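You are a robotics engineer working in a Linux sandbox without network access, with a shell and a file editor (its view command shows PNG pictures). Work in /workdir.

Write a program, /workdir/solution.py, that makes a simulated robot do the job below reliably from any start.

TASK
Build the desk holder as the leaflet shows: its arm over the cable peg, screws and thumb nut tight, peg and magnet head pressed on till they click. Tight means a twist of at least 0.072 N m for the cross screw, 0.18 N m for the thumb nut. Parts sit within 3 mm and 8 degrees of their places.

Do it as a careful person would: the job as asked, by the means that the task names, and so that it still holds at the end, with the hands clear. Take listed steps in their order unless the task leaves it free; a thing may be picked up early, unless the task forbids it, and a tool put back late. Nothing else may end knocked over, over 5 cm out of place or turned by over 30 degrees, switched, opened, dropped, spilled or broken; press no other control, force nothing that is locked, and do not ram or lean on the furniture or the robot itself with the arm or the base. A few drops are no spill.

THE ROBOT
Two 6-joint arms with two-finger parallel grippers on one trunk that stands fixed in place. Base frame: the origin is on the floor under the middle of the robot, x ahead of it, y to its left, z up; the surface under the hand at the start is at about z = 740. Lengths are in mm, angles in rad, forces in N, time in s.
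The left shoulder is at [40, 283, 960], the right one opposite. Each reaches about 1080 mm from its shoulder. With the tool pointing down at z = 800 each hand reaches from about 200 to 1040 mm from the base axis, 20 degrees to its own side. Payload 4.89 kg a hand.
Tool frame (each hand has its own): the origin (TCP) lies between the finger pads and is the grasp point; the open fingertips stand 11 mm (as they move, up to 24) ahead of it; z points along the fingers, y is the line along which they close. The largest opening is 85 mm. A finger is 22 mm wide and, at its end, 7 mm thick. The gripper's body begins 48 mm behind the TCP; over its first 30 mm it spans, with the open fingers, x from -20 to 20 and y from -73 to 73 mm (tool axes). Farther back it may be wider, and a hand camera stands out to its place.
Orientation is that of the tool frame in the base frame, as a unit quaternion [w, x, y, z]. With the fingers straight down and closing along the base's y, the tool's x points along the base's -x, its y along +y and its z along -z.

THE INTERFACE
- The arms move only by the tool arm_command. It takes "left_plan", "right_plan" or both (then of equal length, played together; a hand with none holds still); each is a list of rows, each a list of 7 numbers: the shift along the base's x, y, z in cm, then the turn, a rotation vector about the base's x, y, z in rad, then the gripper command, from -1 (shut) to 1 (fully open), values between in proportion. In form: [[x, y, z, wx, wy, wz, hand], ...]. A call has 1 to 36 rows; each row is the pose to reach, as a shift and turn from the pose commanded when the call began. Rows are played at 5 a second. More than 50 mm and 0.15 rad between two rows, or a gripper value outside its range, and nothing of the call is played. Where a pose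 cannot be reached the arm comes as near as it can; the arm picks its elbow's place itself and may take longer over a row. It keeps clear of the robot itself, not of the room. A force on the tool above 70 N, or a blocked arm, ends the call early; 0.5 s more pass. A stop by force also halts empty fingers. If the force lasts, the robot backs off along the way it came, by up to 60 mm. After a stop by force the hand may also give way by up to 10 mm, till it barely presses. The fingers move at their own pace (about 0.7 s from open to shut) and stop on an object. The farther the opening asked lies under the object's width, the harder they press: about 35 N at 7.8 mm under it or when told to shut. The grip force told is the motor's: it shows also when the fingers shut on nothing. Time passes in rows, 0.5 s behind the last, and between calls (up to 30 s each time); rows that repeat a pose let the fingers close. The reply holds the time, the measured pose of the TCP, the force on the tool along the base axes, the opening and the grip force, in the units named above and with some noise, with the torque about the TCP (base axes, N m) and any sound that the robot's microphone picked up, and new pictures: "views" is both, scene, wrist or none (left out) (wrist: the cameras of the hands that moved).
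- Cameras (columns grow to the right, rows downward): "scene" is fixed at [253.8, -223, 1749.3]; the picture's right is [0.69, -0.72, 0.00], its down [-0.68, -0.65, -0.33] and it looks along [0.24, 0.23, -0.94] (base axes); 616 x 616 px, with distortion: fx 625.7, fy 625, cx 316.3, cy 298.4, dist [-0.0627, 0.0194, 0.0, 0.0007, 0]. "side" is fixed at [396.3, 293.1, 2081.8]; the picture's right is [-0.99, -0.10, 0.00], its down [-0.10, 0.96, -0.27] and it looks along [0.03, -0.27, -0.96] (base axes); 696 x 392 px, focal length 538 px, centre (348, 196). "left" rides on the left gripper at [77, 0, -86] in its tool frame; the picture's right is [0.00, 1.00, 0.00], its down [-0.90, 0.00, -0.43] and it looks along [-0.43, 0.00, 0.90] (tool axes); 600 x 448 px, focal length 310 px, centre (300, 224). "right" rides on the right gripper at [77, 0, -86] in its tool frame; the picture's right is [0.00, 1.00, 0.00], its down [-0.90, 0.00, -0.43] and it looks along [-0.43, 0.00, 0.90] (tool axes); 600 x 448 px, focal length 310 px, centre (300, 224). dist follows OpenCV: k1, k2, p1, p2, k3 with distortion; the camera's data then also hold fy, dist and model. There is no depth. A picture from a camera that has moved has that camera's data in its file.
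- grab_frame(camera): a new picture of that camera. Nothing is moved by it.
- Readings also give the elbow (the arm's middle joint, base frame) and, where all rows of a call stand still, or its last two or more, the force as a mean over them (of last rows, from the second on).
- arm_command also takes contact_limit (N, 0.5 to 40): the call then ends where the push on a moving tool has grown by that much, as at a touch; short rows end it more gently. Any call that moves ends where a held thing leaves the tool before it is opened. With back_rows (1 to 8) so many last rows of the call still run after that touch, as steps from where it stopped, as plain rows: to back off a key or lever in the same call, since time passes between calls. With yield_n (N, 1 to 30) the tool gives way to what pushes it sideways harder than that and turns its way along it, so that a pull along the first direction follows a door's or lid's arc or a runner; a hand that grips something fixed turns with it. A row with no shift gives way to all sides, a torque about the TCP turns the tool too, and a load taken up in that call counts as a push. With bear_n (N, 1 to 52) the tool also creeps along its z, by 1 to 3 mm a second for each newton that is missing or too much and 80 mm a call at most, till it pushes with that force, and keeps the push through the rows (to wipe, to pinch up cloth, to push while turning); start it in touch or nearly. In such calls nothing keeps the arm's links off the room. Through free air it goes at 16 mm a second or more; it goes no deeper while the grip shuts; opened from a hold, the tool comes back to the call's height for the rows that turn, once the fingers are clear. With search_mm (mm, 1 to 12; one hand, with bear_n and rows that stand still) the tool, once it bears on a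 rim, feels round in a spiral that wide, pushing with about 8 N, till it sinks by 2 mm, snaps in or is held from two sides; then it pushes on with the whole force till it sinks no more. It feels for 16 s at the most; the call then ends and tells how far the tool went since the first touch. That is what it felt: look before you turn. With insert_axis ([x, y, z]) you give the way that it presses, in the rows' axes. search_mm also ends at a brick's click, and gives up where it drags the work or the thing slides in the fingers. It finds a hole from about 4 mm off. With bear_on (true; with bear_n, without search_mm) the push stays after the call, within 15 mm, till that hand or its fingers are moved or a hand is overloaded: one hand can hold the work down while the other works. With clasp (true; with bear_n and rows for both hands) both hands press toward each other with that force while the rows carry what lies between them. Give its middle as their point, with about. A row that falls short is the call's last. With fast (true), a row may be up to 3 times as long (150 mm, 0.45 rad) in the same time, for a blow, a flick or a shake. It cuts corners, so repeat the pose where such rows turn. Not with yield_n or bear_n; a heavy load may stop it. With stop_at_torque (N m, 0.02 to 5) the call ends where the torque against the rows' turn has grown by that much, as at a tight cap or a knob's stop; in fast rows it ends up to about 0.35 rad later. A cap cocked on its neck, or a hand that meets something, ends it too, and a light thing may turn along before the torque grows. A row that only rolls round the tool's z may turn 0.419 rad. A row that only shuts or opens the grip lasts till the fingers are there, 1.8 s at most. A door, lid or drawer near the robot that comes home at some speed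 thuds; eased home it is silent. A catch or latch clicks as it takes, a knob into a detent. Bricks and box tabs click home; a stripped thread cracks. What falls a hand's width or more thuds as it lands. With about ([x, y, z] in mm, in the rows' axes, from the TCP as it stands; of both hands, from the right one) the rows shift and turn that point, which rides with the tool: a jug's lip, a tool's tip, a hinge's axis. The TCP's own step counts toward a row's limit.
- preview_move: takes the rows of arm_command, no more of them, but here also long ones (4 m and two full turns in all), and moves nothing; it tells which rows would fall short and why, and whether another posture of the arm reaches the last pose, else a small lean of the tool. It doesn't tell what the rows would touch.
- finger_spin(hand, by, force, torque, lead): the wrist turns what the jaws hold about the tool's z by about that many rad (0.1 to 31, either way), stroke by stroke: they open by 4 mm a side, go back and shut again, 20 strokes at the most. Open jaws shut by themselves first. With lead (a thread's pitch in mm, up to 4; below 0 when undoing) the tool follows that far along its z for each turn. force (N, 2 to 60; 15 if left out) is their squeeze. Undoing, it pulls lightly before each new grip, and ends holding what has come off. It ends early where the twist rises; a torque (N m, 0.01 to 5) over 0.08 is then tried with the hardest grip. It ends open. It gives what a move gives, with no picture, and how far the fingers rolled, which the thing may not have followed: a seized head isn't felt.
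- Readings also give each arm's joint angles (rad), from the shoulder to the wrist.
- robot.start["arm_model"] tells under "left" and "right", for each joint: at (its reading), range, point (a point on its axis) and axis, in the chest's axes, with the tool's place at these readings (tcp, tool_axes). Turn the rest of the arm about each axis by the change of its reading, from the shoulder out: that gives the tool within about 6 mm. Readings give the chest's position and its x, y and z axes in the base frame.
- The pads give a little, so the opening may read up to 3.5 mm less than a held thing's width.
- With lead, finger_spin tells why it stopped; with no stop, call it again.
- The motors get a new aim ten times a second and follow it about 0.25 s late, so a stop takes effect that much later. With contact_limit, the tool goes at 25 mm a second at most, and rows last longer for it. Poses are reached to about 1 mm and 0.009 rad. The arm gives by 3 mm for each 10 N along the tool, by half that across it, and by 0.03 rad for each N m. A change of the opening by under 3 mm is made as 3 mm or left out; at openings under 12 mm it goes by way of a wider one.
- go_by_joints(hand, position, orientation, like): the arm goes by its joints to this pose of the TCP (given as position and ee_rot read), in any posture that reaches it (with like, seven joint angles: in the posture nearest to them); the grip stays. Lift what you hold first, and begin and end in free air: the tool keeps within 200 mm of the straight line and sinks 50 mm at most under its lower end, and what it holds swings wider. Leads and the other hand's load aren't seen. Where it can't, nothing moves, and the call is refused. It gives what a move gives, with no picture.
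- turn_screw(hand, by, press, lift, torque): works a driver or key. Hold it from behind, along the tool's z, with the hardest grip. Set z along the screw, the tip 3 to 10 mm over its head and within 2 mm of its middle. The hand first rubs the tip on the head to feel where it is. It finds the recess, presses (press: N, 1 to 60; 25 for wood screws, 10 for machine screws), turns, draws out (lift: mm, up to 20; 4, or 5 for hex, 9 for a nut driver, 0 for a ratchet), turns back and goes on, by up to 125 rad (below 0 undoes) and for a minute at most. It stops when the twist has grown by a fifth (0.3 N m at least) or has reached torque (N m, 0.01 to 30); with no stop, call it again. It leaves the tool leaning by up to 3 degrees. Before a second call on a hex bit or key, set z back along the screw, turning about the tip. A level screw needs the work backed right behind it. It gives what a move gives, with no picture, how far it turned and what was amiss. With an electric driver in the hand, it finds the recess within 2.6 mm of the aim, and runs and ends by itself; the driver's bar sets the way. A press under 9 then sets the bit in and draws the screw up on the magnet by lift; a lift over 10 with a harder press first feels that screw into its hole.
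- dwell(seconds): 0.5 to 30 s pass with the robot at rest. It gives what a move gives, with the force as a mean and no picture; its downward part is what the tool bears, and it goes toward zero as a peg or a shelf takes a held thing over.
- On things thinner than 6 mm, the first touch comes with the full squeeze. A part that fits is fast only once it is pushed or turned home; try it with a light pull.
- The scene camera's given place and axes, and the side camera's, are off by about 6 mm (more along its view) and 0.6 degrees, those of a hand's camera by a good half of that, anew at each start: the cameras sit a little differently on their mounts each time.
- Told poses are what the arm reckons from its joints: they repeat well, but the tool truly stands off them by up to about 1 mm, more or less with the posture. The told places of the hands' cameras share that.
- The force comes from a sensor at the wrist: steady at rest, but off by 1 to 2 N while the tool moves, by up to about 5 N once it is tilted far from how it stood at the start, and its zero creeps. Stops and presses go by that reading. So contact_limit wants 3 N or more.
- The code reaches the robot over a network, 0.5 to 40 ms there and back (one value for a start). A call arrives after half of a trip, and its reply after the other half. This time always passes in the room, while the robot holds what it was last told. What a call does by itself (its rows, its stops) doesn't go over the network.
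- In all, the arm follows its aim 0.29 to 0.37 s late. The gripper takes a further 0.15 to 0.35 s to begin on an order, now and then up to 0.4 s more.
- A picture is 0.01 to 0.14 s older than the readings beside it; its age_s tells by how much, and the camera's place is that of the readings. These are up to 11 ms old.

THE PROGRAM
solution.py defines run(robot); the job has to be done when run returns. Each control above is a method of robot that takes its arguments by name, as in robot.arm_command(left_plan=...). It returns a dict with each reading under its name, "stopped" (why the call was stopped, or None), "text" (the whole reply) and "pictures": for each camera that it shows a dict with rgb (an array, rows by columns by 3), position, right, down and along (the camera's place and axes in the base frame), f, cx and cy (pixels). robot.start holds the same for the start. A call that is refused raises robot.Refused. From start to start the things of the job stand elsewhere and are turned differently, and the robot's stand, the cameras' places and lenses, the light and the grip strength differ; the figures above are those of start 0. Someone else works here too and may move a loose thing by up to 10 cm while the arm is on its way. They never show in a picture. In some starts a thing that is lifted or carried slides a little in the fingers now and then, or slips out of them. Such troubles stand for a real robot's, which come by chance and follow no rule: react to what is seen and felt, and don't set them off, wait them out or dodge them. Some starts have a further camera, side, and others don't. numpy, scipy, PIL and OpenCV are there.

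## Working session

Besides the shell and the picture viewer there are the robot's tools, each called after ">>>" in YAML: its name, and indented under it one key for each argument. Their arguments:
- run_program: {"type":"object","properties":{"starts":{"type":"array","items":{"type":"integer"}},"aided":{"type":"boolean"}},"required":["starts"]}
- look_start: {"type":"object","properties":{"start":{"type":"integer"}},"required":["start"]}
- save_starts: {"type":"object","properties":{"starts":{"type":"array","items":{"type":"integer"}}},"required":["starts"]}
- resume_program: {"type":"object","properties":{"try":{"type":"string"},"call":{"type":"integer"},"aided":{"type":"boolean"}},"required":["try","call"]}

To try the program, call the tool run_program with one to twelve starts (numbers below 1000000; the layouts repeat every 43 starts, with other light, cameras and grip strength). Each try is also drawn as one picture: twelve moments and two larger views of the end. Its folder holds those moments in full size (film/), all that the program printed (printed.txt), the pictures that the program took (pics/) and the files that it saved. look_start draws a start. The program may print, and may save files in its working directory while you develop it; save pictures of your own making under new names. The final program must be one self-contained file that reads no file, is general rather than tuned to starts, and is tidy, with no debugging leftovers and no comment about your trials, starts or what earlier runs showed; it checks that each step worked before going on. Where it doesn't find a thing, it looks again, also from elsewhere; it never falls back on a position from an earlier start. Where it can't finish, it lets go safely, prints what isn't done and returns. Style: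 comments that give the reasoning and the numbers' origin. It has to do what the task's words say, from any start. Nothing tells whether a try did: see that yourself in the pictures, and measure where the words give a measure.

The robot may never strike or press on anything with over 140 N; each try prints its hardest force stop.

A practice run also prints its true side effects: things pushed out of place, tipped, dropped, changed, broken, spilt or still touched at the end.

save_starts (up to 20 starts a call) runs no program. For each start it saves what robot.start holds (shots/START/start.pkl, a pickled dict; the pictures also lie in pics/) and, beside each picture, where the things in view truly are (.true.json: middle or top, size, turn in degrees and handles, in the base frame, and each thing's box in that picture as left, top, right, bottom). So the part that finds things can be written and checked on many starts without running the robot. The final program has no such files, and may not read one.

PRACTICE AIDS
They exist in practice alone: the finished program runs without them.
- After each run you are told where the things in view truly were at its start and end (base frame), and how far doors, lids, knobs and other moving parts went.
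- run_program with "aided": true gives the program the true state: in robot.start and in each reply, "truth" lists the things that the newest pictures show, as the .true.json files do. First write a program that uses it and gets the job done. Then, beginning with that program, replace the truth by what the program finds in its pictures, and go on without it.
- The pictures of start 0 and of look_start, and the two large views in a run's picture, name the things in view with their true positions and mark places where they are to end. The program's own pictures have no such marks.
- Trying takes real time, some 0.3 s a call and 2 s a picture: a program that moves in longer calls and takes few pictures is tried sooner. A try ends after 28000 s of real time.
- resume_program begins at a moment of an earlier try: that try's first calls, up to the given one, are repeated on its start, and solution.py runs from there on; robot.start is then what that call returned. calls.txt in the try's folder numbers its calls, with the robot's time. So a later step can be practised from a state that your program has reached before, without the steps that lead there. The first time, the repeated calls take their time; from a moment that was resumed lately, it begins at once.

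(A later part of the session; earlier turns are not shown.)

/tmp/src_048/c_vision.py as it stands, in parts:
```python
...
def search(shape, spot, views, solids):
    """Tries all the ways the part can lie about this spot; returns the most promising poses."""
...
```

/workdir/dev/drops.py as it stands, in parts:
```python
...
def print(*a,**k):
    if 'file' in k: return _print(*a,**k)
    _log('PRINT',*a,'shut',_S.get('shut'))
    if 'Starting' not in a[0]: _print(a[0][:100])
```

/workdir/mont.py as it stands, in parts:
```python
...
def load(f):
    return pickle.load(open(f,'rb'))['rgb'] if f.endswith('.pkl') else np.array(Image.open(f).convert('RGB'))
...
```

>>> run_program:
  starts: [119,120,121,122,123,124,125,126,127,128,129,130]

```text
start 119: the program ran to its end; ended at 1681 s after 815 calls; force stops 0; side effects: none; picture: runs/053_start119/film.png
truly, at the start (base frame, mm): flanged column middle [721.0, 94.0, 815.0], turned 149.0 degrees; foot cover middle [480.0, -80.0, 759.0], turned 107.0 degrees; holder arm middle [660.0, -160.0, 773.0], turned -90.0 degrees; nylon washer middle [545.0, -160.0, 762.0], turned -90.0 degrees; cross screw middle [565.0, 140.0, 771.0], turned -90.0 degrees; cross screw middle [565.0, 90.0, 771.0], turned -90.0 degrees; thumb nut middle [709.0, -91.0, 759.0], turned 135.0 degrees; magnet head middle [459.0, -244.0, 761.0], turned -142.0 degrees; cable peg middle [489.0, -9.0, 764.0], turned -165.0 degrees; cross screwdriver middle [603.0, 228.0, 854.0], turned 81.0 degrees; green-sealed box middle [698.0, 435.0, 807.0], turned -90.0 degrees; red-sealed box middle [756.0, 433.0, 807.0], turned -90.0 degrees; blue-sealed box middle [814.0, 435.0, 807.0], turned -90.0 degrees; weighted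 base middle [625.0, -30.0, 758.0], turned -90.0 degrees; desk holder pallet middle [585.0, -30.0, 781.0], turned -90.0 degrees; ribbed foam stand middle [785.0, 435.0, 757.0], turned -90.0 degrees
truly, at the end (base frame, mm): flanged column middle [650.0, -30.0, 824.0], turned -91.0 degrees; foot cover middle [650.0, -30.0, 768.0], turned -91.0 degrees; holder arm middle [625.0, -29.0, 879.0], turned -92.0 degrees; nylon washer middle [650.0, -31.0, 878.0], turned -92.0 degrees; thumb nut middle [650.0, -30.0, 887.0], turned 84.0 degrees; magnet head middle [598.0, -28.0, 892.0], turned -140.0 degrees; cable peg middle [597.0, -30.0, 766.0], turned -166.0 degrees; export carton back bottom flap middle [696.0, 685.0, 751.0], turned to 0.0 degrees (shut 90.0, open 0.0); green-sealed box middle [698.0, 435.0, 807.0], turned -90.0 degrees
truly, parts that move: export carton back bottom flap turns from 90 (shut) to 0 (open) degrees: 0 at the start, 0 to 0 on the way, 0 at the end
The screw holds 0.19 N m.
The screw holds 0.20 N m.
The thumb nut holds 0.30 N m.
The desk holder is built.

start 120: the program ran to its end; ended at 1815 s after 913 calls; force stops 0; side effects: none; picture: runs/053_start120/film.png
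truly, at the start (base frame, mm): flanged column middle [366.0, 112.0, 815.0], turned -131.0 degrees; foot cover middle [427.0, 205.0, 759.0], turned -180.0 degrees; holder arm middle [560.0, -160.0, 773.0], turned -90.0 degrees; nylon washer middle [445.0, -160.0, 762.0], turned -90.0 degrees; cross screw middle [465.0, 140.0, 771.0], turned -90.0 degrees; cross screw middle [465.0, 90.0, 771.0], turned -90.0 degrees; thumb nut middle [573.0, -325.0, 759.0], turned -102.0 degrees; magnet head middle [434.0, -271.0, 761.0], turned -94.0 degrees; cable peg middle [482.0, -180.0, 764.0], turned -85.0 degrees; cross screwdriver middle [503.0, 229.0, 854.0], turned 81.0 degrees; weighted base middle [525.0, -30.0, 758.0], turned -90.0 degrees; desk holder pallet middle [485.0, -30.0, 781.0], turned -90.0 degrees; desk holder leaflet middle [818.0, -10.0, 873.0], turned -85.0 degrees
truly, at the end (base frame, mm): flanged column middle [550.0, -30.0, 824.0], turned -91.0 degrees; foot cover middle [550.0, -30.0, 768.0], turned -90.0 degrees; holder arm middle [525.0, -29.0, 879.0], turned -91.0 degrees; nylon washer middle [550.0, -30.0, 878.0], turned -108.0 degrees; thumb nut middle [550.0, -30.0, 887.0], turned -147.0 degrees; magnet head middle [498.0, -29.0, 892.0], turned -95.0 degrees; cable peg middle [497.0, -29.0, 766.0], turned -87.0 degrees; export carton back bottom flap middle [596.0, 685.0, 751.0], turned to 0.0 degrees (shut 90.0, open 0.0); green-sealed box middle [598.0, 435.0, 807.0], turned -90.0 degrees; red-sealed box middle [656.0, 433.0, 807.0], turned -90.0 degrees
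truly, parts that move: export carton back bottom flap turns from 90 (shut) to 0 (open) degrees: 0 at the start, 0 to 0 on the way, 0 at the end; export carton right bottom flap turns from 90 (shut) to 0 (open) degrees: -0 at the start, -0 to -0 on the way, -0 at the end
The screw holds 0.23 N m.
The screw holds 0.20 N m.
Starting over with tightening the screws: stopped in row 21 (right hand): the held thing left the tool; the commanded pose is now the measured one
Starting over with sliding the foot cover on: stopped in row 17 (right hand): the held thing left the tool; the commanded pose is now the measured one
Starting over with sliding the foot cover on: stopped in row 6 (right hand): the held thing left the tool; the commanded pose is now the measured one
Starting over with sliding the foot cover on: the fingers missed the foot cover
The thumb nut holds 0.31 N m.
The desk holder is built.

start 121: the program ran to its end; ended at 1746 s after 897 calls; force stops 0; side effects: none; picture: runs/053_start121/film.png
truly, at the start (base frame, mm): flanged column middle [546.0, 254.0, 815.0], turned 95.0 degrees; foot cover middle [303.0, 195.0, 759.0], turned -118.0 degrees; holder arm middle [510.0, -60.0, 773.0], turned -90.0 degrees; nylon washer middle [395.0, -60.0, 762.0], turned -90.0 degrees; cross screw middle [415.0, 240.0, 771.0], turned -90.0 degrees; cross screw middle [415.0, 190.0, 771.0], turned -90.0 degrees; thumb nut middle [362.0, 94.0, 759.0], turned -9.0 degrees; magnet head middle [460.0, -140.0, 761.0], turned 103.0 degrees; cable peg middle [253.0, 99.0, 750.0], turned 90.0 degrees; cross screwdriver middle [453.0, 328.0, 854.0], turned 81.0 degrees; green-sealed box middle [548.0, 535.0, 807.0], turned -90.0 degrees; red-sealed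 box middle [606.0, 533.0, 807.0], turned -90.0 degrees; blue-sealed box middle [664.0, 535.0, 807.0], turned -90.0 degrees; ribbed foam stand middle [635.0, 535.0, 757.0], turned -90.0 degrees; orange-sealed box middle [722.0, 533.0, 807.0], turned -90.0 degrees; weighted base middle [475.0, 70.0, 758.0], turned -90.0 degrees
truly, at the end (base frame, mm): flanged column middle [500.0, 70.0, 824.0], turned 89.0 degrees; foot cover middle [500.0, 70.0, 768.0], turned -91.0 degrees; holder arm middle [475.0, 70.0, 879.0], turned -92.0 degrees; nylon washer middle [500.0, 69.0, 878.0], turned -67.0 degrees; thumb nut middle [500.0, 70.0, 887.0], turned -61.0 degrees; magnet head middle [448.0, 71.0, 892.0], turned 108.0 degrees; cable peg middle [447.0, 70.0, 766.0], turned -10.0 degrees; green-sealed box middle [548.0, 535.0, 807.0], turned -90.0 degrees; red-sealed box middle [606.0, 533.0, 807.0], turned -90.0 degrees; blue-sealed box middle [664.0, 535.0, 807.0], turned -90.0 degrees; cross screwdriver middle [454.0, 330.0, 854.0], turned 95.0 degrees; export carton right bottom flap middle [550.0, 755.0, 744.0], turned to -0.0 degrees (shut 90.0, open 0.0); export carton back bottom flap middle [546.0, 785.0, 751.0], turned to 0.0 degrees (shut 90.0, open 0.0); ribbed foam stand middle [635.0, 535.0, 757.0], turned -90.0 degrees; orange-sealed box middle [722.0, 533.0, 807.0], turned -90.0 degrees; export carton back wall middle [660.0, 785.0, 751.0], turned to 178.0 degrees (shut 90.0, open 0.0)
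truly, parts that move: export carton right bottom flap turns from 90 (shut) to 0 (open) degrees: -0 at the start, -0 to -0 on the way, -0 at the end; export carton back bottom flap turns from 90 (shut) to 0 (open) degrees: 0 at the start, 0 to 0 on the way, 0 at the end; export carton back wall turns from 90 (shut) to 0 (open) degrees: 178 at the start, 178 to 178 on the way, 178 at the end
Starting over with pressing in the cable peg: the cable peg did not go home
The screw holds 0.18 N m.
The screw holds 0.18 N m.
The thumb nut holds 0.31 N m.
The desk holder is built.

start 122: the program ran to its end; ended at 1908 s after 1053 calls; force stops 0; side effects: none; picture: runs/053_start122/film.png
truly, at the start (base frame, mm): flanged column middle [325.0, 229.0, 815.0], turned -84.0 degrees; foot cover middle [247.0, 350.0, 759.0], turned 12.0 degrees; holder arm middle [460.0, -10.0, 773.0], turned -90.0 degrees; nylon washer middle [345.0, -10.0, 762.0], turned -90.0 degrees; cross screw middle [365.0, 290.0, 771.0], turned -90.0 degrees; cross screw middle [365.0, 240.0, 771.0], turned -90.0 degrees; thumb nut middle [552.0, 120.0, 753.0], turned -96.0 degrees; magnet head middle [541.0, -149.0, 761.0], turned 18.0 degrees; cable peg middle [302.0, -82.0, 764.0], turned -169.0 degrees; blue-sealed box middle [614.0, 585.0, 807.0], turned -90.0 degrees; orange-sealed box middle [672.0, 583.0, 807.0], turned -90.0 degrees; red-sealed box middle [556.0, 583.0, 807.0], turned -90.0 degrees; green-sealed box middle [498.0, 585.0, 807.0], turned -90.0 degrees; desk holder leaflet middle [708.0, 95.0, 873.0], turned -86.0 degrees; ribbed foam stand middle [585.0, 585.0, 757.0], turned -90.0 degrees; cross screwdriver middle [403.0, 378.0, 854.0], turned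 81.0 degrees
truly, at the end (base frame, mm): flanged column middle [450.0, 120.0, 824.0], turned -91.0 degrees; foot cover middle [450.0, 120.0, 768.0], turned -90.0 degrees; holder arm middle [425.0, 120.0, 879.0], turned -92.0 degrees; nylon washer middle [450.0, 120.0, 878.0], turned -91.0 degrees; thumb nut middle [450.0, 120.0, 887.0], turned 44.0 degrees; magnet head middle [398.0, 121.0, 892.0], turned 18.0 degrees; cable peg middle [397.0, 120.0, 766.0], turned -171.0 degrees; green-sealed box middle [498.0, 585.0, 807.0], turned -90.0 degrees; red-sealed box middle [556.0, 583.0, 807.0], turned -90.0 degrees; blue-sealed box middle [614.0, 585.0, 807.0], turned -90.0 degrees; cross screwdriver middle [407.0, 378.0, 854.0], turned 109.0 degrees; orange-sealed box middle [672.0, 583.0, 807.0], turned -90.0 degrees; ribbed foam stand middle [585.0, 585.0, 757.0], turned -90.0 degrees; export carton right bottom flap middle [500.0, 805.0, 744.0], turned to -0.0 degrees (shut 90.0, open 0.0); export carton back bottom flap middle [496.0, 835.0, 751.0], turned to 0.0 degrees (shut 90.0, open 0.0); export carton right wall middle [610.0, 805.0, 744.0], turned to 2.0 degrees (shut 90.0, open 0.0)
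truly, parts that move: export carton right bottom flap turns from 90 (shut) to 0 (open) degrees: -0 at the start, -0 to -0 on the way, -0 at the end; export carton back bottom flap turns from 90 (shut) to 0 (open) degrees: 0 at the start, 0 to 0 on the way, 0 at the end; export carton right wall turns from 90 (shut) to 0 (open) degrees: 2 at the start, 2 to 2 on the way, 2 at the end
The screw holds 0.20 N m.
The screw holds 0.19 N m.
Starting over with setting the arm on: stopped in row 3 (left hand): the held thing left the tool; the commanded pose is now the measured one
The thumb nut holds 0.31 N m.
The desk holder is built.

start 123: the program ran to its end; ended at 1774 s after 927 calls; force stops 0; side effects: none; picture: runs/053_start123/film.png
truly, at the start (base frame, mm): flanged column middle [391.0, -19.0, 815.0], turned 176.0 degrees; foot cover middle [281.0, 89.0, 759.0], turned -62.0 degrees; holder arm middle [510.0, -60.0, 773.0], turned -90.0 degrees; nylon washer middle [395.0, -60.0, 762.0], turned -90.0 degrees; cross screw middle [415.0, 240.0, 771.0], turned -90.0 degrees; cross screw middle [415.0, 190.0, 771.0], turned -90.0 degrees; thumb nut middle [291.0, 0.0, 759.0], turned 38.0 degrees; magnet head middle [410.0, -248.0, 757.0], turned 27.0 degrees; cable peg middle [289.0, 277.0, 764.0], turned 51.0 degrees; cross screwdriver middle [453.0, 328.0, 854.0], turned 81.0 degrees; green-sealed box middle [548.0, 535.0, 807.0], turned -90.0 degrees; desk holder leaflet middle [765.0, 72.0, 873.0], turned -77.0 degrees; red-sealed box middle [606.0, 533.0, 807.0], turned -90.0 degrees; blue-sealed box middle [664.0, 535.0, 807.0], turned -90.0 degrees; orange-sealed box middle [722.0, 533.0, 807.0], turned -90.0 degrees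; ribbed foam stand middle [635.0, 535.0, 757.0], turned -90.0 degrees
truly, at the end (base frame, mm): flanged column middle [500.0, 70.0, 824.0], turned 90.0 degrees; foot cover middle [499.0, 70.0, 768.0], turned -90.0 degrees; holder arm middle [474.0, 71.0, 879.0], turned -91.0 degrees; nylon washer middle [500.0, 70.0, 878.0], turned -92.0 degrees; thumb nut middle [500.0, 70.0, 887.0], turned -64.0 degrees; magnet head middle [448.0, 71.0, 892.0], turned 61.0 degrees; cable peg middle [447.0, 70.0, 766.0], turned 36.0 degrees; green-sealed box middle [548.0, 535.0, 807.0], turned -90.0 degrees; red-sealed box middle [606.0, 533.0, 807.0], turned -90.0 degrees; blue-sealed box middle [664.0, 535.0, 807.0], turned -90.0 degrees; cross screwdriver middle [456.0, 327.0, 854.0], turned 97.0 degrees; ribbed foam stand middle [635.0, 535.0, 757.0], turned -90.0 degrees; orange-sealed box middle [722.0, 533.0, 807.0], turned -90.0 degrees
truly, parts that move: export carton back bottom flap turns from 90 (shut) to 0 (open) degrees: 0 at the start, 0 to 0 on the way, 0 at the end; export carton back wall turns from 90 (shut) to 0 (open) degrees: 178 at the start, 178 to 178 on the way, 178 at the end; export carton right bottom flap turns from 90 (shut) to 0 (open) degrees: -0 at the start, -0 to -0 on the way, -0 at the end
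Starting over with setting the second screw in: stopped in row 11 (right hand): the held thing left the tool; the commanded pose is now the measured one
The screw holds 0.19 N m.
The screw holds 0.21 N m.
The thumb nut holds 0.35 N m.
The desk holder is built.

start 124: the program ran to its end; ended at 1588 s after 735 calls; force stops 0; side effects: none; picture: runs/053_start124/film.png
truly, at the start (base frame, mm): flanged column middle [427.0, 25.0, 815.0], turned 60.0 degrees; foot cover middle [342.0, 169.0, 759.0], turned 29.0 degrees; holder arm middle [560.0, -110.0, 773.0], turned -90.0 degrees; nylon washer middle [445.0, -110.0, 762.0], turned -90.0 degrees; cross screw middle [465.0, 190.0, 771.0], turned -90.0 degrees; cross screw middle [465.0, 140.0, 771.0], turned -90.0 degrees; thumb nut middle [612.0, -47.0, 759.0], turned 136.0 degrees; magnet head middle [364.0, -95.0, 761.0], turned -87.0 degrees; cable peg middle [572.0, 200.0, 764.0], turned -79.0 degrees; cross screwdriver middle [503.0, 278.0, 854.0], turned 81.0 degrees; weighted base middle [525.0, 20.0, 758.0], turned -90.0 degrees; desk holder pallet middle [485.0, 20.0, 781.0], turned -90.0 degrees; green-sealed box middle [598.0, 485.0, 807.0], turned -90.0 degrees; red-sealed box middle [656.0, 483.0, 807.0], turned -90.0 degrees; desk holder leaflet middle [810.0, -14.0, 873.0], turned -86.0 degrees; blue-sealed box middle [714.0, 485.0, 807.0], turned -90.0 degrees
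truly, at the end (base frame, mm): flanged column middle [550.0, 20.0, 824.0], turned 90.0 degrees; foot cover middle [550.0, 20.0, 768.0], turned -90.0 degrees; holder arm middle [524.0, 20.0, 879.0], turned -91.0 degrees; nylon washer middle [550.0, 19.0, 878.0], turned -92.0 degrees; cross screw middle [550.0, -9.0, 763.0], turned 4.0 degrees; cross screw middle [550.0, 49.0, 763.0], turned 9.0 degrees; thumb nut middle [550.0, 20.0, 887.0], turned 99.0 degrees; magnet head middle [497.0, 21.0, 892.0], turned -89.0 degrees; cable peg middle [497.0, 20.0, 766.0], turned -140.0 degrees; green-sealed box middle [598.0, 485.0, 807.0], turned -90.0 degrees; red-sealed box middle [656.0, 483.0, 807.0], turned -90.0 degrees; export carton back bottom flap middle [596.0, 735.0, 751.0], turned to 0.0 degrees (shut 90.0, open 0.0); export carton right bottom flap middle [600.0, 705.0, 744.0], turned to -0.0 degrees (shut 90.0, open 0.0); blue-sealed box middle [714.0, 485.0, 807.0], turned -90.0 degrees; cross screwdriver middle [504.0, 277.0, 854.0], turned 87.0 degrees
truly, parts that move: export carton back bottom flap turns from 90 (shut) to 0 (open) degrees: 0 at the start, 0 to 0 on the way, 0 at the end; export carton right bottom flap turns from 90 (shut) to 0 (open) degrees: -0 at the start, -0 to -0 on the way, -0 at the end
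The screw holds 0.21 N m.
The screw holds 0.21 N m.
The thumb nut holds 0.31 N m.
The desk holder is built.

start 125: the program ran to its end; ended at 1684 s after 814 calls; force stops 0; side effects: none; picture: runs/053_start125/film.png
truly, at the start (base frame, mm): flanged column middle [299.0, 321.0, 815.0], turned 141.0 degrees; foot cover middle [287.0, 87.0, 759.0], turned 106.0 degrees; holder arm middle [510.0, -60.0, 773.0], turned -90.0 degrees; nylon washer middle [395.0, -60.0, 762.0], turned -90.0 degrees; cross screw middle [415.0, 240.0, 771.0], turned -90.0 degrees; cross screw middle [415.0, 190.0, 771.0], turned -90.0 degrees; thumb nut middle [472.0, -156.0, 759.0], turned -56.0 degrees; magnet head middle [579.0, -207.0, 761.0], turned -28.0 degrees; cable peg middle [509.0, 189.0, 764.0], turned -52.0 degrees; cross screwdriver middle [453.0, 329.0, 854.0], turned 81.0 degrees; green-sealed box middle [548.0, 535.0, 807.0], turned -90.0 degrees; red-sealed box middle [606.0, 533.0, 807.0], turned -90.0 degrees; blue-sealed box middle [664.0, 535.0, 807.0], turned -90.0 degrees; weighted base middle [475.0, 70.0, 758.0], turned -90.0 degrees; desk holder leaflet middle [747.0, 140.0, 873.0], turned -90.0 degrees; orange-sealed box middle [722.0, 533.0, 807.0], turned -90.0 degrees
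truly, at the end (base frame, mm): flanged column middle [500.0, 70.0, 824.0], turned 89.0 degrees; foot cover middle [500.0, 70.0, 768.0], turned 89.0 degrees; holder arm middle [475.0, 71.0, 879.0], turned -92.0 degrees; nylon washer middle [501.0, 69.0, 878.0], turned -92.0 degrees; thumb nut middle [500.0, 70.0, 887.0], turned -117.0 degrees; magnet head middle [448.0, 72.0, 892.0], turned -6.0 degrees; cable peg middle [447.0, 70.0, 767.0], turned -52.0 degrees; green-sealed box middle [548.0, 535.0, 807.0], turned -90.0 degrees; red-sealed box middle [606.0, 533.0, 807.0], turned -90.0 degrees; blue-sealed box middle [664.0, 535.0, 807.0], turned -90.0 degrees; cross screwdriver middle [453.0, 328.0, 854.0], turned 80.0 degrees; export carton back bottom flap middle [546.0, 785.0, 751.0], turned to 0.0 degrees (shut 90.0, open 0.0); ribbed foam stand middle [635.0, 535.0, 757.0], turned -90.0 degrees; orange-sealed box middle [722.0, 533.0, 807.0], turned -90.0 degrees; export carton back wall middle [660.0, 785.0, 751.0], turned to 178.0 degrees (shut 90.0, open 0.0)
truly, parts that move: export carton right bottom flap turns from 90 (shut) to 0 (open) degrees: -0 at the start, -0 to -0 on the way, -0 at the end; export carton back bottom flap turns from 90 (shut) to 0 (open) degrees: 0 at the start, 0 to 0 on the way, 0 at the end; export carton back wall turns from 90 (shut) to 0 (open) degrees: 178 at the start, 178 to 178 on the way, 178 at the end
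The screw holds 0.18 N m.
The screw holds 0.19 N m.
The thumb nut holds 0.34 N m.
The desk holder is built.

start 126: the program ran to its end; ended at 1621 s after 798 calls; force stops 0; side effects: none; picture: runs/053_start126/film.png
truly, at the start (base frame, mm): flanged column middle [499.0, 184.0, 815.0], turned -169.0 degrees; foot cover middle [313.0, 311.0, 759.0], turned 81.0 degrees; holder arm middle [460.0, -60.0, 773.0], turned -90.0 degrees; nylon washer middle [345.0, -60.0, 762.0], turned -90.0 degrees; cross screw middle [365.0, 240.0, 771.0], turned -90.0 degrees; cross screw middle [365.0, 190.0, 771.0], turned -90.0 degrees; thumb nut middle [524.0, 91.0, 759.0], turned -32.0 degrees; magnet head middle [401.0, -230.0, 761.0], turned -31.0 degrees; cable peg middle [306.0, 102.0, 764.0], turned -116.0 degrees; cross screwdriver middle [403.0, 328.0, 854.0], turned 81.0 degrees; red-sealed box middle [556.0, 533.0, 807.0], turned -90.0 degrees; green-sealed box middle [498.0, 535.0, 807.0], turned -90.0 degrees; blue-sealed box middle [614.0, 535.0, 807.0], turned -90.0 degrees; orange-sealed box middle [672.0, 533.0, 807.0], turned -90.0 degrees; ribbed foam stand middle [585.0, 535.0, 757.0], turned -90.0 degrees; weighted base middle [425.0, 70.0, 758.0], turned -90.0 degrees
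truly, at the end (base frame, mm): flanged column middle [450.0, 69.0, 824.0], turned -91.0 degrees; foot cover middle [450.0, 70.0, 768.0], turned 89.0 degrees; holder arm middle [425.0, 70.0, 879.0], turned -91.0 degrees; nylon washer middle [450.0, 69.0, 878.0], turned -108.0 degrees; thumb nut middle [450.0, 69.0, 887.0], turned -72.0 degrees; magnet head middle [398.0, 70.0, 892.0], turned -35.0 degrees; cable peg middle [397.0, 70.0, 766.0], turned -123.0 degrees; green-sealed box middle [498.0, 535.0, 807.0], turned -90.0 degrees; red-sealed box middle [556.0, 533.0, 807.0], turned -90.0 degrees; blue-sealed box middle [614.0, 535.0, 807.0], turned -90.0 degrees; export carton right bottom flap middle [500.0, 755.0, 744.0], turned to -0.0 degrees (shut 90.0, open 0.0); orange-sealed box middle [672.0, 533.0, 807.0], turned -90.0 degrees; export carton back bottom flap middle [496.0, 785.0, 751.0], turned to 0.0 degrees (shut 90.0, open 0.0); ribbed foam stand middle [585.0, 535.0, 757.0], turned -90.0 degrees; cross screwdriver middle [405.0, 327.0, 854.0], turned 94.0 degrees; export carton right wall middle [610.0, 755.0, 744.0], turned to 2.0 degrees (shut 90.0, open 0.0)
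truly, parts that move: export carton right bottom flap turns from 90 (shut) to 0 (open) degrees: -0 at the start, -0 to -0 on the way, -0 at the end; export carton back bottom flap turns from 90 (shut) to 0 (open) degrees: 0 at the start, 0 to 0 on the way, 0 at the end; export carton right wall turns from 90 (shut) to 0 (open) degrees: 2 at the start, 2 to 2 on the way, 2 at the end
Starting over with pressing in the cable peg: stopped in row 5 (right hand): the held thing left the tool; the commanded pose is now the measured one
The screw holds 0.21 N m.
The screw holds 0.22 N m.
The thumb nut holds 0.30 N m.
The desk holder is built.

start 127: the program ran to its end; ended at 1670 s after 754 calls; force stops 0; side effects: none; picture: runs/053_start127/film.png
truly, at the start (base frame, mm): flanged column middle [519.0, 244.0, 815.0], turned -121.0 degrees; foot cover middle [270.0, -61.0, 759.0], turned 163.0 degrees; holder arm middle [460.0, -60.0, 773.0], turned -90.0 degrees; nylon washer middle [345.0, -60.0, 762.0], turned -90.0 degrees; cross screw middle [365.0, 240.0, 771.0], turned -90.0 degrees; cross screw middle [365.0, 190.0, 771.0], turned -90.0 degrees; thumb nut middle [516.0, 72.0, 759.0], turned -48.0 degrees; magnet head middle [403.0, -136.0, 761.0], turned 16.0 degrees; cable peg middle [278.0, -148.0, 764.0], turned 53.0 degrees; cross screwdriver middle [403.0, 328.0, 854.0], turned 81.0 degrees; desk holder leaflet middle [682.0, 174.0, 873.0], turned -93.0 degrees; red-sealed box middle [556.0, 533.0, 807.0], turned -90.0 degrees; blue-sealed box middle [614.0, 535.0, 807.0], turned -90.0 degrees; green-sealed box middle [498.0, 535.0, 807.0], turned -90.0 degrees; weighted base middle [425.0, 70.0, 758.0], turned -90.0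 degrees; orange-sealed box middle [672.0, 533.0, 807.0], turned -90.0 degrees
truly, at the end (base frame, mm): flanged column middle [450.0, 70.0, 824.0], turned -90.0 degrees; foot cover middle [450.0, 70.0, 768.0], turned -90.0 degrees; holder arm middle [425.0, 70.0, 879.0], turned -91.0 degrees; nylon washer middle [450.0, 69.0, 878.0], turned -99.0 degrees; cross screw middle [450.0, 41.0, 763.0], turned 20.0 degrees; thumb nut middle [450.0, 70.0, 887.0], turned -78.0 degrees; magnet head middle [398.0, 71.0, 892.0], turned -30.0 degrees; cable peg middle [397.0, 70.0, 766.0], turned 53.0 degrees; green-sealed box middle [498.0, 535.0, 807.0], turned -90.0 degrees; red-sealed box middle [556.0, 533.0, 807.0], turned -90.0 degrees; blue-sealed box middle [614.0, 535.0, 807.0], turned -90.0 degrees; orange-sealed box middle [672.0, 533.0, 807.0], turned -90.0 degrees; ribbed foam stand middle [585.0, 535.0, 757.0], turned -90.0 degrees; cross screwdriver middle [405.0, 327.0, 854.0], turned 100.0 degrees
truly, parts that move: export carton right bottom flap turns from 90 (shut) to 0 (open) degrees: -0 at the start, -0 to -0 on the way, -0 at the end; export carton back bottom flap turns from 90 (shut) to 0 (open) degrees: 0 at the start, 0 to 0 on the way, 0 at the end
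The screw holds 0.24 N m.
The screw holds 0.19 N m.
The thumb nut holds 0.33 N m.
The desk holder is built.

start 128: the program ran to its end; ended at 1599 s after 762 calls; force stops 0; side effects: none; picture: runs/053_start128/film.png
truly, at the start (base frame, mm): flanged column middle [472.0, 227.0, 815.0], turned -179.0 degrees; foot cover middle [662.0, 167.0, 759.0], turned 177.0 degrees; holder arm middle [660.0, -160.0, 773.0], turned -90.0 degrees; nylon washer middle [545.0, -160.0, 762.0], turned -90.0 degrees; cross screw middle [565.0, 140.0, 771.0], turned -90.0 degrees; cross screw middle [565.0, 90.0, 771.0], turned -90.0 degrees; thumb nut middle [471.0, -116.0, 759.0], turned -133.0 degrees; magnet head middle [457.0, -204.0, 761.0], turned -47.0 degrees; cable peg middle [658.0, -261.0, 766.0], turned -99.0 degrees; cross screwdriver middle [603.0, 228.0, 854.0], turned 81.0 degrees; weighted base middle [625.0, -30.0, 758.0], turned -90.0 degrees; green-sealed box middle [698.0, 435.0, 807.0], turned -90.0 degrees; desk holder pallet middle [585.0, -30.0, 781.0], turned -90.0 degrees; red-sealed box middle [756.0, 433.0, 807.0], turned -90.0 degrees; desk holder leaflet middle [903.0, 62.0, 873.0], turned -96.0 degrees; blue-sealed box middle [814.0, 435.0, 807.0], turned -90.0 degrees
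truly, at the end (base frame, mm): flanged column middle [650.0, -30.0, 824.0], turned 89.0 degrees; foot cover middle [650.0, -30.0, 768.0], turned 90.0 degrees; holder arm middle [625.0, -30.0, 879.0], turned -92.0 degrees; nylon washer middle [650.0, -31.0, 878.0], turned -91.0 degrees; thumb nut middle [650.0, -30.0, 887.0], turned 175.0 degrees; magnet head middle [598.0, -29.0, 892.0], turned -19.0 degrees; cable peg middle [597.0, -30.0, 766.0], turned -100.0 degrees; export carton back bottom flap middle [696.0, 685.0, 751.0], turned to 0.0 degrees (shut 90.0, open 0.0); green-sealed box middle [698.0, 435.0, 807.0], turned -90.0 degrees
truly, parts that move: export carton back bottom flap turns from 90 (shut) to 0 (open) degrees: 0 at the start, 0 to 0 on the way, 0 at the end
The screw holds 0.20 N m.
The screw holds 0.20 N m.
The thumb nut holds 0.32 N m.
The desk holder is built.

start 129: the program ran to its end; ended at 1657 s after 778 calls; force stops 0; side effects: none; picture: runs/053_start129/film.png
truly, at the start (base frame, mm): flanged column middle [659.0, 99.0, 815.0], turned -173.0 degrees; foot cover middle [435.0, -59.0, 759.0], turned 11.0 degrees; holder arm middle [610.0, -160.0, 773.0], turned -90.0 degrees; nylon washer middle [495.0, -160.0, 762.0], turned -90.0 degrees; cross screw middle [515.0, 140.0, 771.0], turned -90.0 degrees; cross screw middle [515.0, 90.0, 771.0], turned -90.0 degrees; thumb nut middle [399.0, -187.0, 759.0], turned -175.0 degrees; magnet head middle [590.0, -311.0, 761.0], turned 150.0 degrees; cable peg middle [486.0, 67.0, 764.0], turned 83.0 degrees; cross screwdriver middle [553.0, 228.0, 854.0], turned 81.0 degrees; desk holder leaflet middle [862.0, -37.0, 873.0], turned -101.0 degrees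; weighted base middle [575.0, -30.0, 758.0], turned -90.0 degrees; green-sealed box middle [648.0, 435.0, 807.0], turned -90.0 degrees; desk holder pallet middle [535.0, -30.0, 781.0], turned -90.0 degrees; red-sealed box middle [706.0, 433.0, 807.0], turned -90.0 degrees; blue-sealed box middle [764.0, 435.0, 807.0], turned -90.0 degrees
truly, at the end (base frame, mm): flanged column middle [600.0, -30.0, 824.0], turned 89.0 degrees; foot cover middle [600.0, -30.0, 768.0], turned 90.0 degrees; holder arm middle [574.0, -29.0, 879.0], turned -92.0 degrees; nylon washer middle [600.0, -31.0, 878.0], turned -93.0 degrees; cross screw middle [600.0, -59.0, 763.0], turned 14.0 degrees; cross screw middle [600.0, -1.0, 763.0], turned 42.0 degrees; thumb nut middle [600.0, -30.0, 887.0], turned 143.0 degrees; magnet head middle [548.0, -28.0, 892.0], turned 163.0 degrees; cable peg middle [547.0, -30.0, 766.0], turned 84.0 degrees; export carton back bottom flap middle [646.0, 685.0, 751.0], turned to 0.0 degrees (shut 90.0, open 0.0); green-sealed box middle [648.0, 435.0, 807.0], turned -90.0 degrees; export carton right bottom flap middle [650.0, 655.0, 744.0], turned to -0.0 degrees (shut 90.0, open 0.0)
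truly, parts that move: export carton back bottom flap turns from 90 (shut) to 0 (open) degrees: 0 at the start, 0 to 0 on the way, 0 at the end; export carton right bottom flap turns from 90 (shut) to 0 (open) degrees: -0 at the start, -0 to -0 on the way, -0 at the end
The screw holds 0.19 N m.
The screw holds 0.18 N m.
The thumb nut holds 0.30 N m.
The desk holder is built.

start 130: the program ran to its end; ended at 1748 s after 824 calls; force stops 0; side effects: none; picture: runs/053_start130/film.png
truly, at the start (base frame, mm): flanged column middle [463.0, 187.0, 815.0], turned 180.0 degrees; foot cover middle [318.0, -3.0, 759.0], turned 156.0 degrees; holder arm middle [510.0, -160.0, 773.0], turned -90.0 degrees; nylon washer middle [395.0, -160.0, 762.0], turned -90.0 degrees; cross screw middle [415.0, 140.0, 771.0], turned -90.0 degrees; cross screw middle [415.0, 90.0, 771.0], turned -90.0 degrees; thumb nut middle [338.0, -248.0, 759.0], turned -107.0 degrees; magnet head middle [520.0, -323.0, 761.0], turned 34.0 degrees; cable peg middle [475.0, 52.0, 764.0], turned -130.0 degrees; cross screwdriver middle [453.0, 228.0, 854.0], turned 81.0 degrees; desk holder leaflet middle [731.0, -81.0, 873.0], turned -92.0 degrees; weighted base middle [475.0, -30.0, 758.0], turned -90.0 degrees; desk holder pallet middle [435.0, -30.0, 781.0], turned -90.0 degrees; green-sealed box middle [548.0, 435.0, 807.0], turned -90.0 degrees; red-sealed box middle [606.0, 433.0, 807.0], turned -90.0 degrees; blue-sealed box middle [664.0, 435.0, 807.0], turned -90.0 degrees
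truly, at the end (base frame, mm): flanged column middle [499.0, -30.0, 824.0], turned 90.0 degrees; foot cover middle [499.0, -30.0, 768.0], turned 90.0 degrees; holder arm middle [474.0, -30.0, 879.0], turned -91.0 degrees; nylon washer middle [500.0, -31.0, 878.0], turned -75.0 degrees; thumb nut middle [499.0, -30.0, 887.0], turned -127.0 degrees; magnet head middle [448.0, -30.0, 892.0], turned 32.0 degrees; cable peg middle [447.0, -30.0, 766.0], turned -129.0 degrees; export carton back bottom flap middle [546.0, 685.0, 751.0], turned to 0.0 degrees (shut 90.0, open 0.0); green-sealed box middle [548.0, 435.0, 807.0], turned -90.0 degrees; red-sealed box middle [606.0, 433.0, 807.0], turned -90.0 degrees; export carton back wall middle [660.0, 685.0, 751.0], turned to 178.0 degrees (shut 90.0, open 0.0); blue-sealed box middle [664.0, 435.0, 807.0], turned -90.0 degrees; export carton front bottom flap middle [546.0, 835.0, 742.0], turned to 0.0 degrees (shut 90.0, open 0.0); export carton left bottom flap middle [550.0, 865.0, 748.0], turned to 0.0 degrees (shut 90.0, open 0.0)
truly, parts that move: export carton back bottom flap turns from 90 (shut) to 0 (open) degrees: 0 at the start, 0 to 0 on the way, 0 at the end; export carton right bottom flap turns from 90 (shut) to 0 (open) degrees: -0 at the start, -0 to -0 on the way, -0 at the end; export carton back wall turns from 90 (shut) to 0 (open) degrees: 178 at the start, 178 to 178 on the way, 178 at the end; export carton right wall turns from 90 (shut) to 0 (open) degrees: 2 at the start, 2 to 2 on the way, 2 at the end; export carton front bottom flap turns from 90 (shut) to 0 (open) degrees: 0 at the start, 0 to 0 on the way, 0 at the end; export carton left bottom flap turns from 90 (shut) to 0 (open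) degrees: 0 at the start, 0 to 0 on the way, 0 at the end
Starting over with setting the second screw in: stopped in row 2 (right hand): the held thing left the tool; the commanded pose is now the measured one
Starting over with setting the second screw in: the screw is not on its seat
The screw holds 0.22 N m.
The screw holds 0.21 N m.
The thumb nut holds 0.32 N m.
The desk holder is built.
```

```bash
cd /workdir; cat dev/ends.py; python3 - <<'EOF'
import glob,pickle,collections
for r in sorted(glob.glob('runs/03[469]_*')+glob.glob('runs/04[12]_*')+glob.glob('runs/05[0-2]_*')):
    N=len(glob.glob(r+'/v*.pkl')); z=[]
    for n in range(max(1,N-30),N+1):
        for t in pickle.load(open(f'{r}/v{n}.pkl','rb'))['truth'] or []:
            if t['name']=='cable peg': z.append((t['centre'][2],t['tilt']))
    c=collections.Counter(z)
    if set(c)!={(766.0,0)}: print(r,dict(c))
EOF
for s in 125 124; do echo; echo $s; sed -n '55,135p' runs/053_start$s/calls.txt | awk '{printf "%s:%s%s ", $1,$2,substr($4,1,1)}'; done
```

```text
import sys,glob,cv2,numpy as np,re
ims=[]
for r in sorted(glob.glob(f'runs/{sys.argv[1]}_*'),key=lambda s:int(s.split('start')[1])):
    f=sorted(glob.glob(r+'/pics/*.png'),key=lambda s:int(re.search(r'pics/(\d+)',s)[1]))[-1]
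    im=cv2.resize(cv2.imread(f),(400,299),interpolation=cv2.INTER_AREA)[::-1,::-1].copy()
    cv2.putText(im,r.split('start')[1],(5,290),0,0.8,(0,255,255),2); ims.append(im)
ims+=[ims[0]*0]*(-len(ims)%4)
cv2.imwrite('v/ends_%s.png'%sys.argv[1],np.vstack([np.hstack(ims[i:i+4]) for i in range(0,len(ims),4)]))
runs/034_start45 {(767.0, 0): 31}
runs/036_start60 {(767.0, 0): 31}

125
55:67.3p 56:67.4p 57:69.6a 58:69.6g 59:69.8p 60:69.8p 61:73.9a 62:73.9g 63:77.9p 64:78.0p 65:79.8a 66:79.9p 67:82.5a 68:82.5g 69:83.6d 70:84.6d 71:85.6d 72:87.2a 73:88.4a 74:89.6a 75:91.3a 76:93.3a 77:93.3p 78:101.8a 79:101.8g 80:103.5d 81:104.5d 82:105.6d 83:106.8a 84:108.0a 85:109.2a 86:110.9a 87:118.1a 88:119.5a 89:120.6a 90:122.6a 91:124.2a 92:124.3p 93:124.4p 94:127.0a 95:129.0a 96:129.0g 97:129.2p 98:129.2p 99:133.0a 100:133.1g 101:133.9p 102:134.0p 103:137.2a 104:137.2g 105:137.3p 106:137.4p 107:139.2a 108:139.2g 109:147.3p 110:150.6a 111:151.6a 112:151.6p 113:151.6p 114:151.7p 115:151.7p 116:151.7p 117:151.7p 118:151.8p 119:151.8p 120:151.8p 121:151.8p 122:153.7a 123:153.8p 124:158.6a 125:158.6g 126:159.7d 127:160.7d 128:161.7d 129:164.6a 130:165.7a 131:166.7a 132:168.3a 133:170.1a 134:170.1g 135:172.6p 
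124
55:73.6a 56:74.9a 57:76.6a 58:78.7a 59:78.8p 60:89.8a 61:89.8g 62:91.6d 63:92.6d 64:93.6d 65:94.9a 66:96.2a 67:97.8a 68:99.6a 69:108.5a 70:110.0a 71:111.1a 72:113.2a 73:114.9a 74:115.1p 75:115.1p 76:117.8a 77:119.7a 78:119.7g 79:119.9p 80:119.9p 81:124.2a 82:124.3g 83:125.3p 84:125.3p 85:128.0a 86:128.0g 87:128.2p 88:128.2p 89:131.3a 90:131.3g 91:139.6p 92:139.7p 93:141.6a 94:141.6p 95:143.3a 96:143.3g 97:144.4d 98:145.4d 99:146.4d 100:149.5a 101:150.6a 102:151.7a 103:153.6a 104:155.5a 105:155.5g 106:157.3p 107:165.4a 108:165.4g 109:168.1d 110:169.1d 111:170.1d 112:171.4a 113:172.7a 114:174.8a 115:176.5a 116:178.7a 117:181.2a 118:181.3p 119:181.3p 120:183.4a 121:185.6a 122:185.6g 123:185.7p 124:185.8p 125:188.9a 126:188.9g 127:190.2p 128:190.2p 129:192.1a 130:192.1g 131:192.3p 132:192.3p 133:195.4a 134:195.4g 135:196.7p 
```

```bash
cd /workdir && for r in 034_start45 036_start60; do grep -E "snap|measure \[cable" runs/$r/log.txt | head -3 | cut -c1-290; python3 - <<EOF
import pickle
print([t for t in pickle.load(open('runs/$r/v40.pkl','rb'))['truth'] if t['name']=='cable peg'])
EOF
done; python3 dev/ends.py 053; ls runs/053_start120/film | tail -3
```

```text
  164    #127 arm_comma {'bear_n': 22, 'search_mm': 4} p [497.3, -31.7, 787.5] F [-0.3, 0.9, 2.1] T 0.01 w 20.0 ['went: [0.0, -1.8, -4.8]', 'heard: snap', 'stopped in row 8 (right hand): it sank and bears again, or is held from two sides']
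  180 measure [cable peg] -> 1.03 [fit(12.3 -0.6 2.9 t0.5 y0.1) s0.67 m333 fit(12.5 0.0 3.0 t3.3 y0.1) s0.77 m410] v21 true(12 -1 15 t3)
[{'name': 'cable peg', 'centre': [497.0, -31.0, 767.0], 'size': [20.0, 20.0, 24.0], 'yaw': 1.0, 'tilt': 3, 'foot_top_z': [754.0, 779.0]}]
  103    #69 arm_comma {'bear_n': 22, 'search_mm': 4} p [495.3, 21.5, 785.8] F [0.2, 1.2, 1.6] T 0.0 w 19.9 ['went: [-1.4, 0.6, -5.2]', 'heard: snap', 'stopped in row 8 (right hand): it sank and bears again, or is held from two sides']
  118 measure [cable peg] -> 1.26 [fit(11.6 0.4 3.3 t0.4 y0.0) s0.72 m369 fit(12.2 0.4 3.2 t2.6 y0.0) s0.77 m413] v15 true(11 -0 15 t2)
 1380    #614 arm_comma {'bear_n': 22, 'search_mm': 4} p [498.0, 19.9, 908.8] F [0.7, -0.3, 0.7] T -0.02 w 55.2 ['went: [0.0, 0.1, -5.6]', 'heard: snap', 'stopped in row 8 (right hand): it sank and bears again, or is held from two sides']
[{'name': 'cable peg', 'centre': [497.0, 20.0, 767.0], 'size': [20.0, 20.0, 24.0], 'yaw': 39.0, 'tilt': 2, 'foot_top_z': [754.0, 779.0]}]
09_1304s.png
10_1611s.png
11_1815s.png
```

View /workdir/v/ends_053.png

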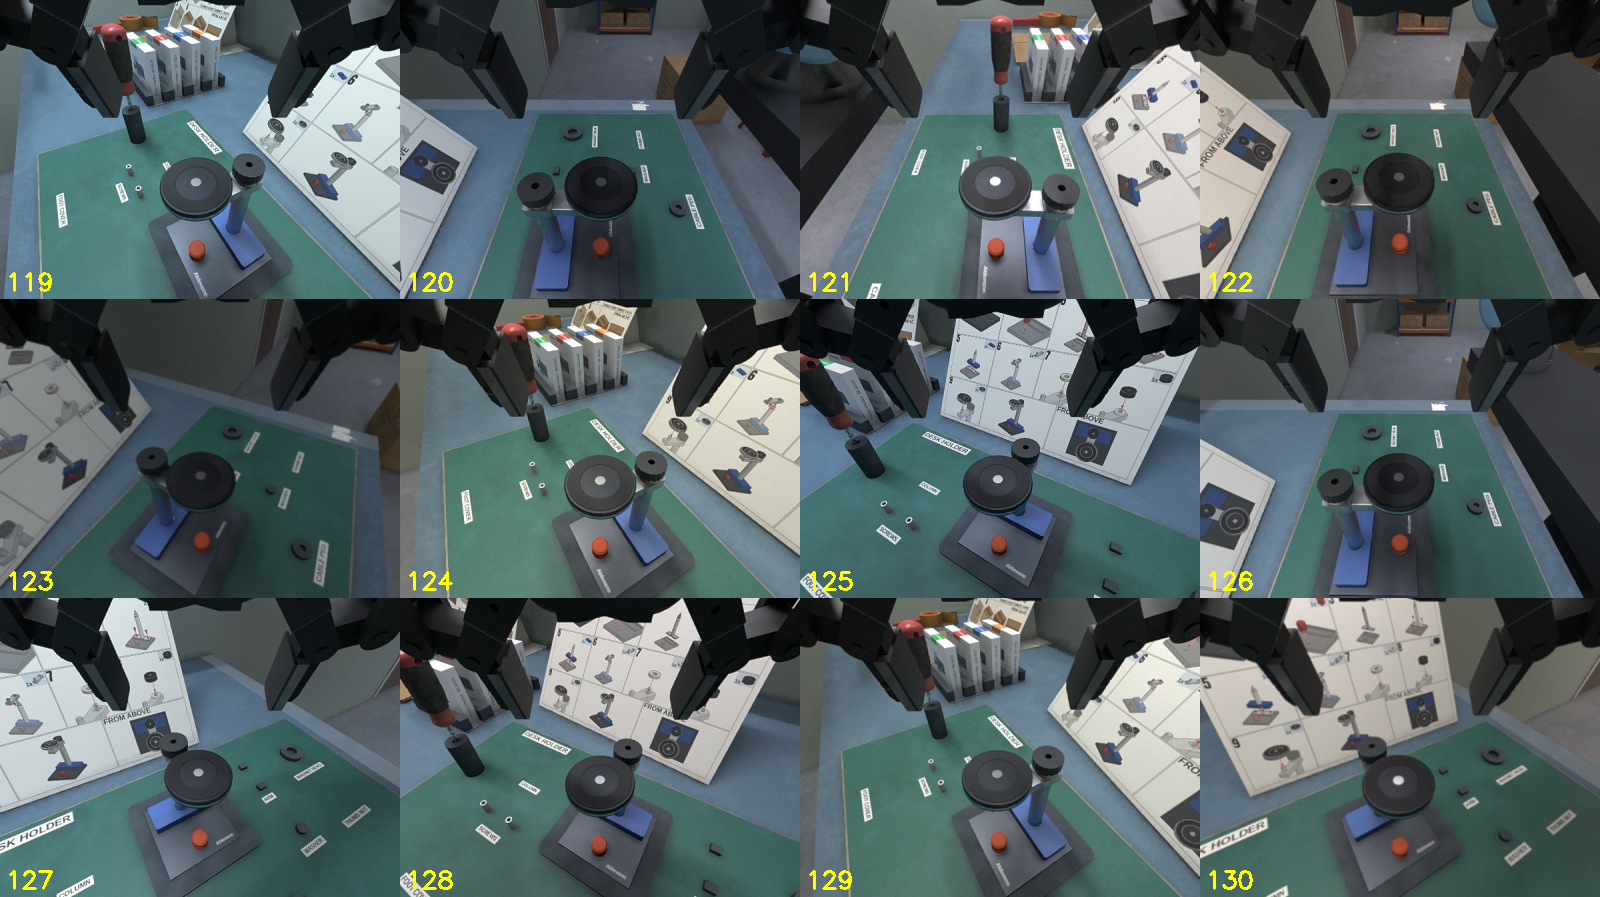

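```bash
cd /workdir && python3 - <<'EOF'
import glob,json,re,cv2,numpy as np
out=[]
for s,h in ((120,(504.5,225,830)),(130,(454.5,225,830))):
    fs=sorted(glob.glob(f'runs/053_start{s}/pics/*.json'),key=lambda s:int(re.search(r'pics/(\d+)',s)[1]))
    got=[]
    for f in fs[::-1]:
        c=json.load(open(f)); d=np.array(h)-c['position']; z=d@c['along']
        if z>50:
            u,v=c['cx']+c['f']*(d@c['right'])/z,c['cy']+c['f']*(d@c['down'])/z
            if 40<u<560 and 20<v<350: got.append(f)
    print(s,len(fs),fs[-1][-20:],[g[-20:] for g in got[:3]])
    for f in got[:2]:
        im=cv2.imread(f[:-5]+'.png')[::-1,::-1].copy(); im=cv2.resize(im,(400,299)); cv2.putText(im,f'{s} '+f.split('/')[-1][:3],(5,290),0,0.8,(0,255,255),2); out.append(im)
cv2.imwrite('v/drv_053.png',np.hstack(out))
EOF
```

```text
120 104 0/pics/967_left.json ['0/pics/925_left.json', '0/pics/921_left.json', '0/pics/917_left.json']
130 98 /pics/876_right.json ['/pics/872_right.json', '0/pics/731_left.json', '0/pics/727_left.json']
```

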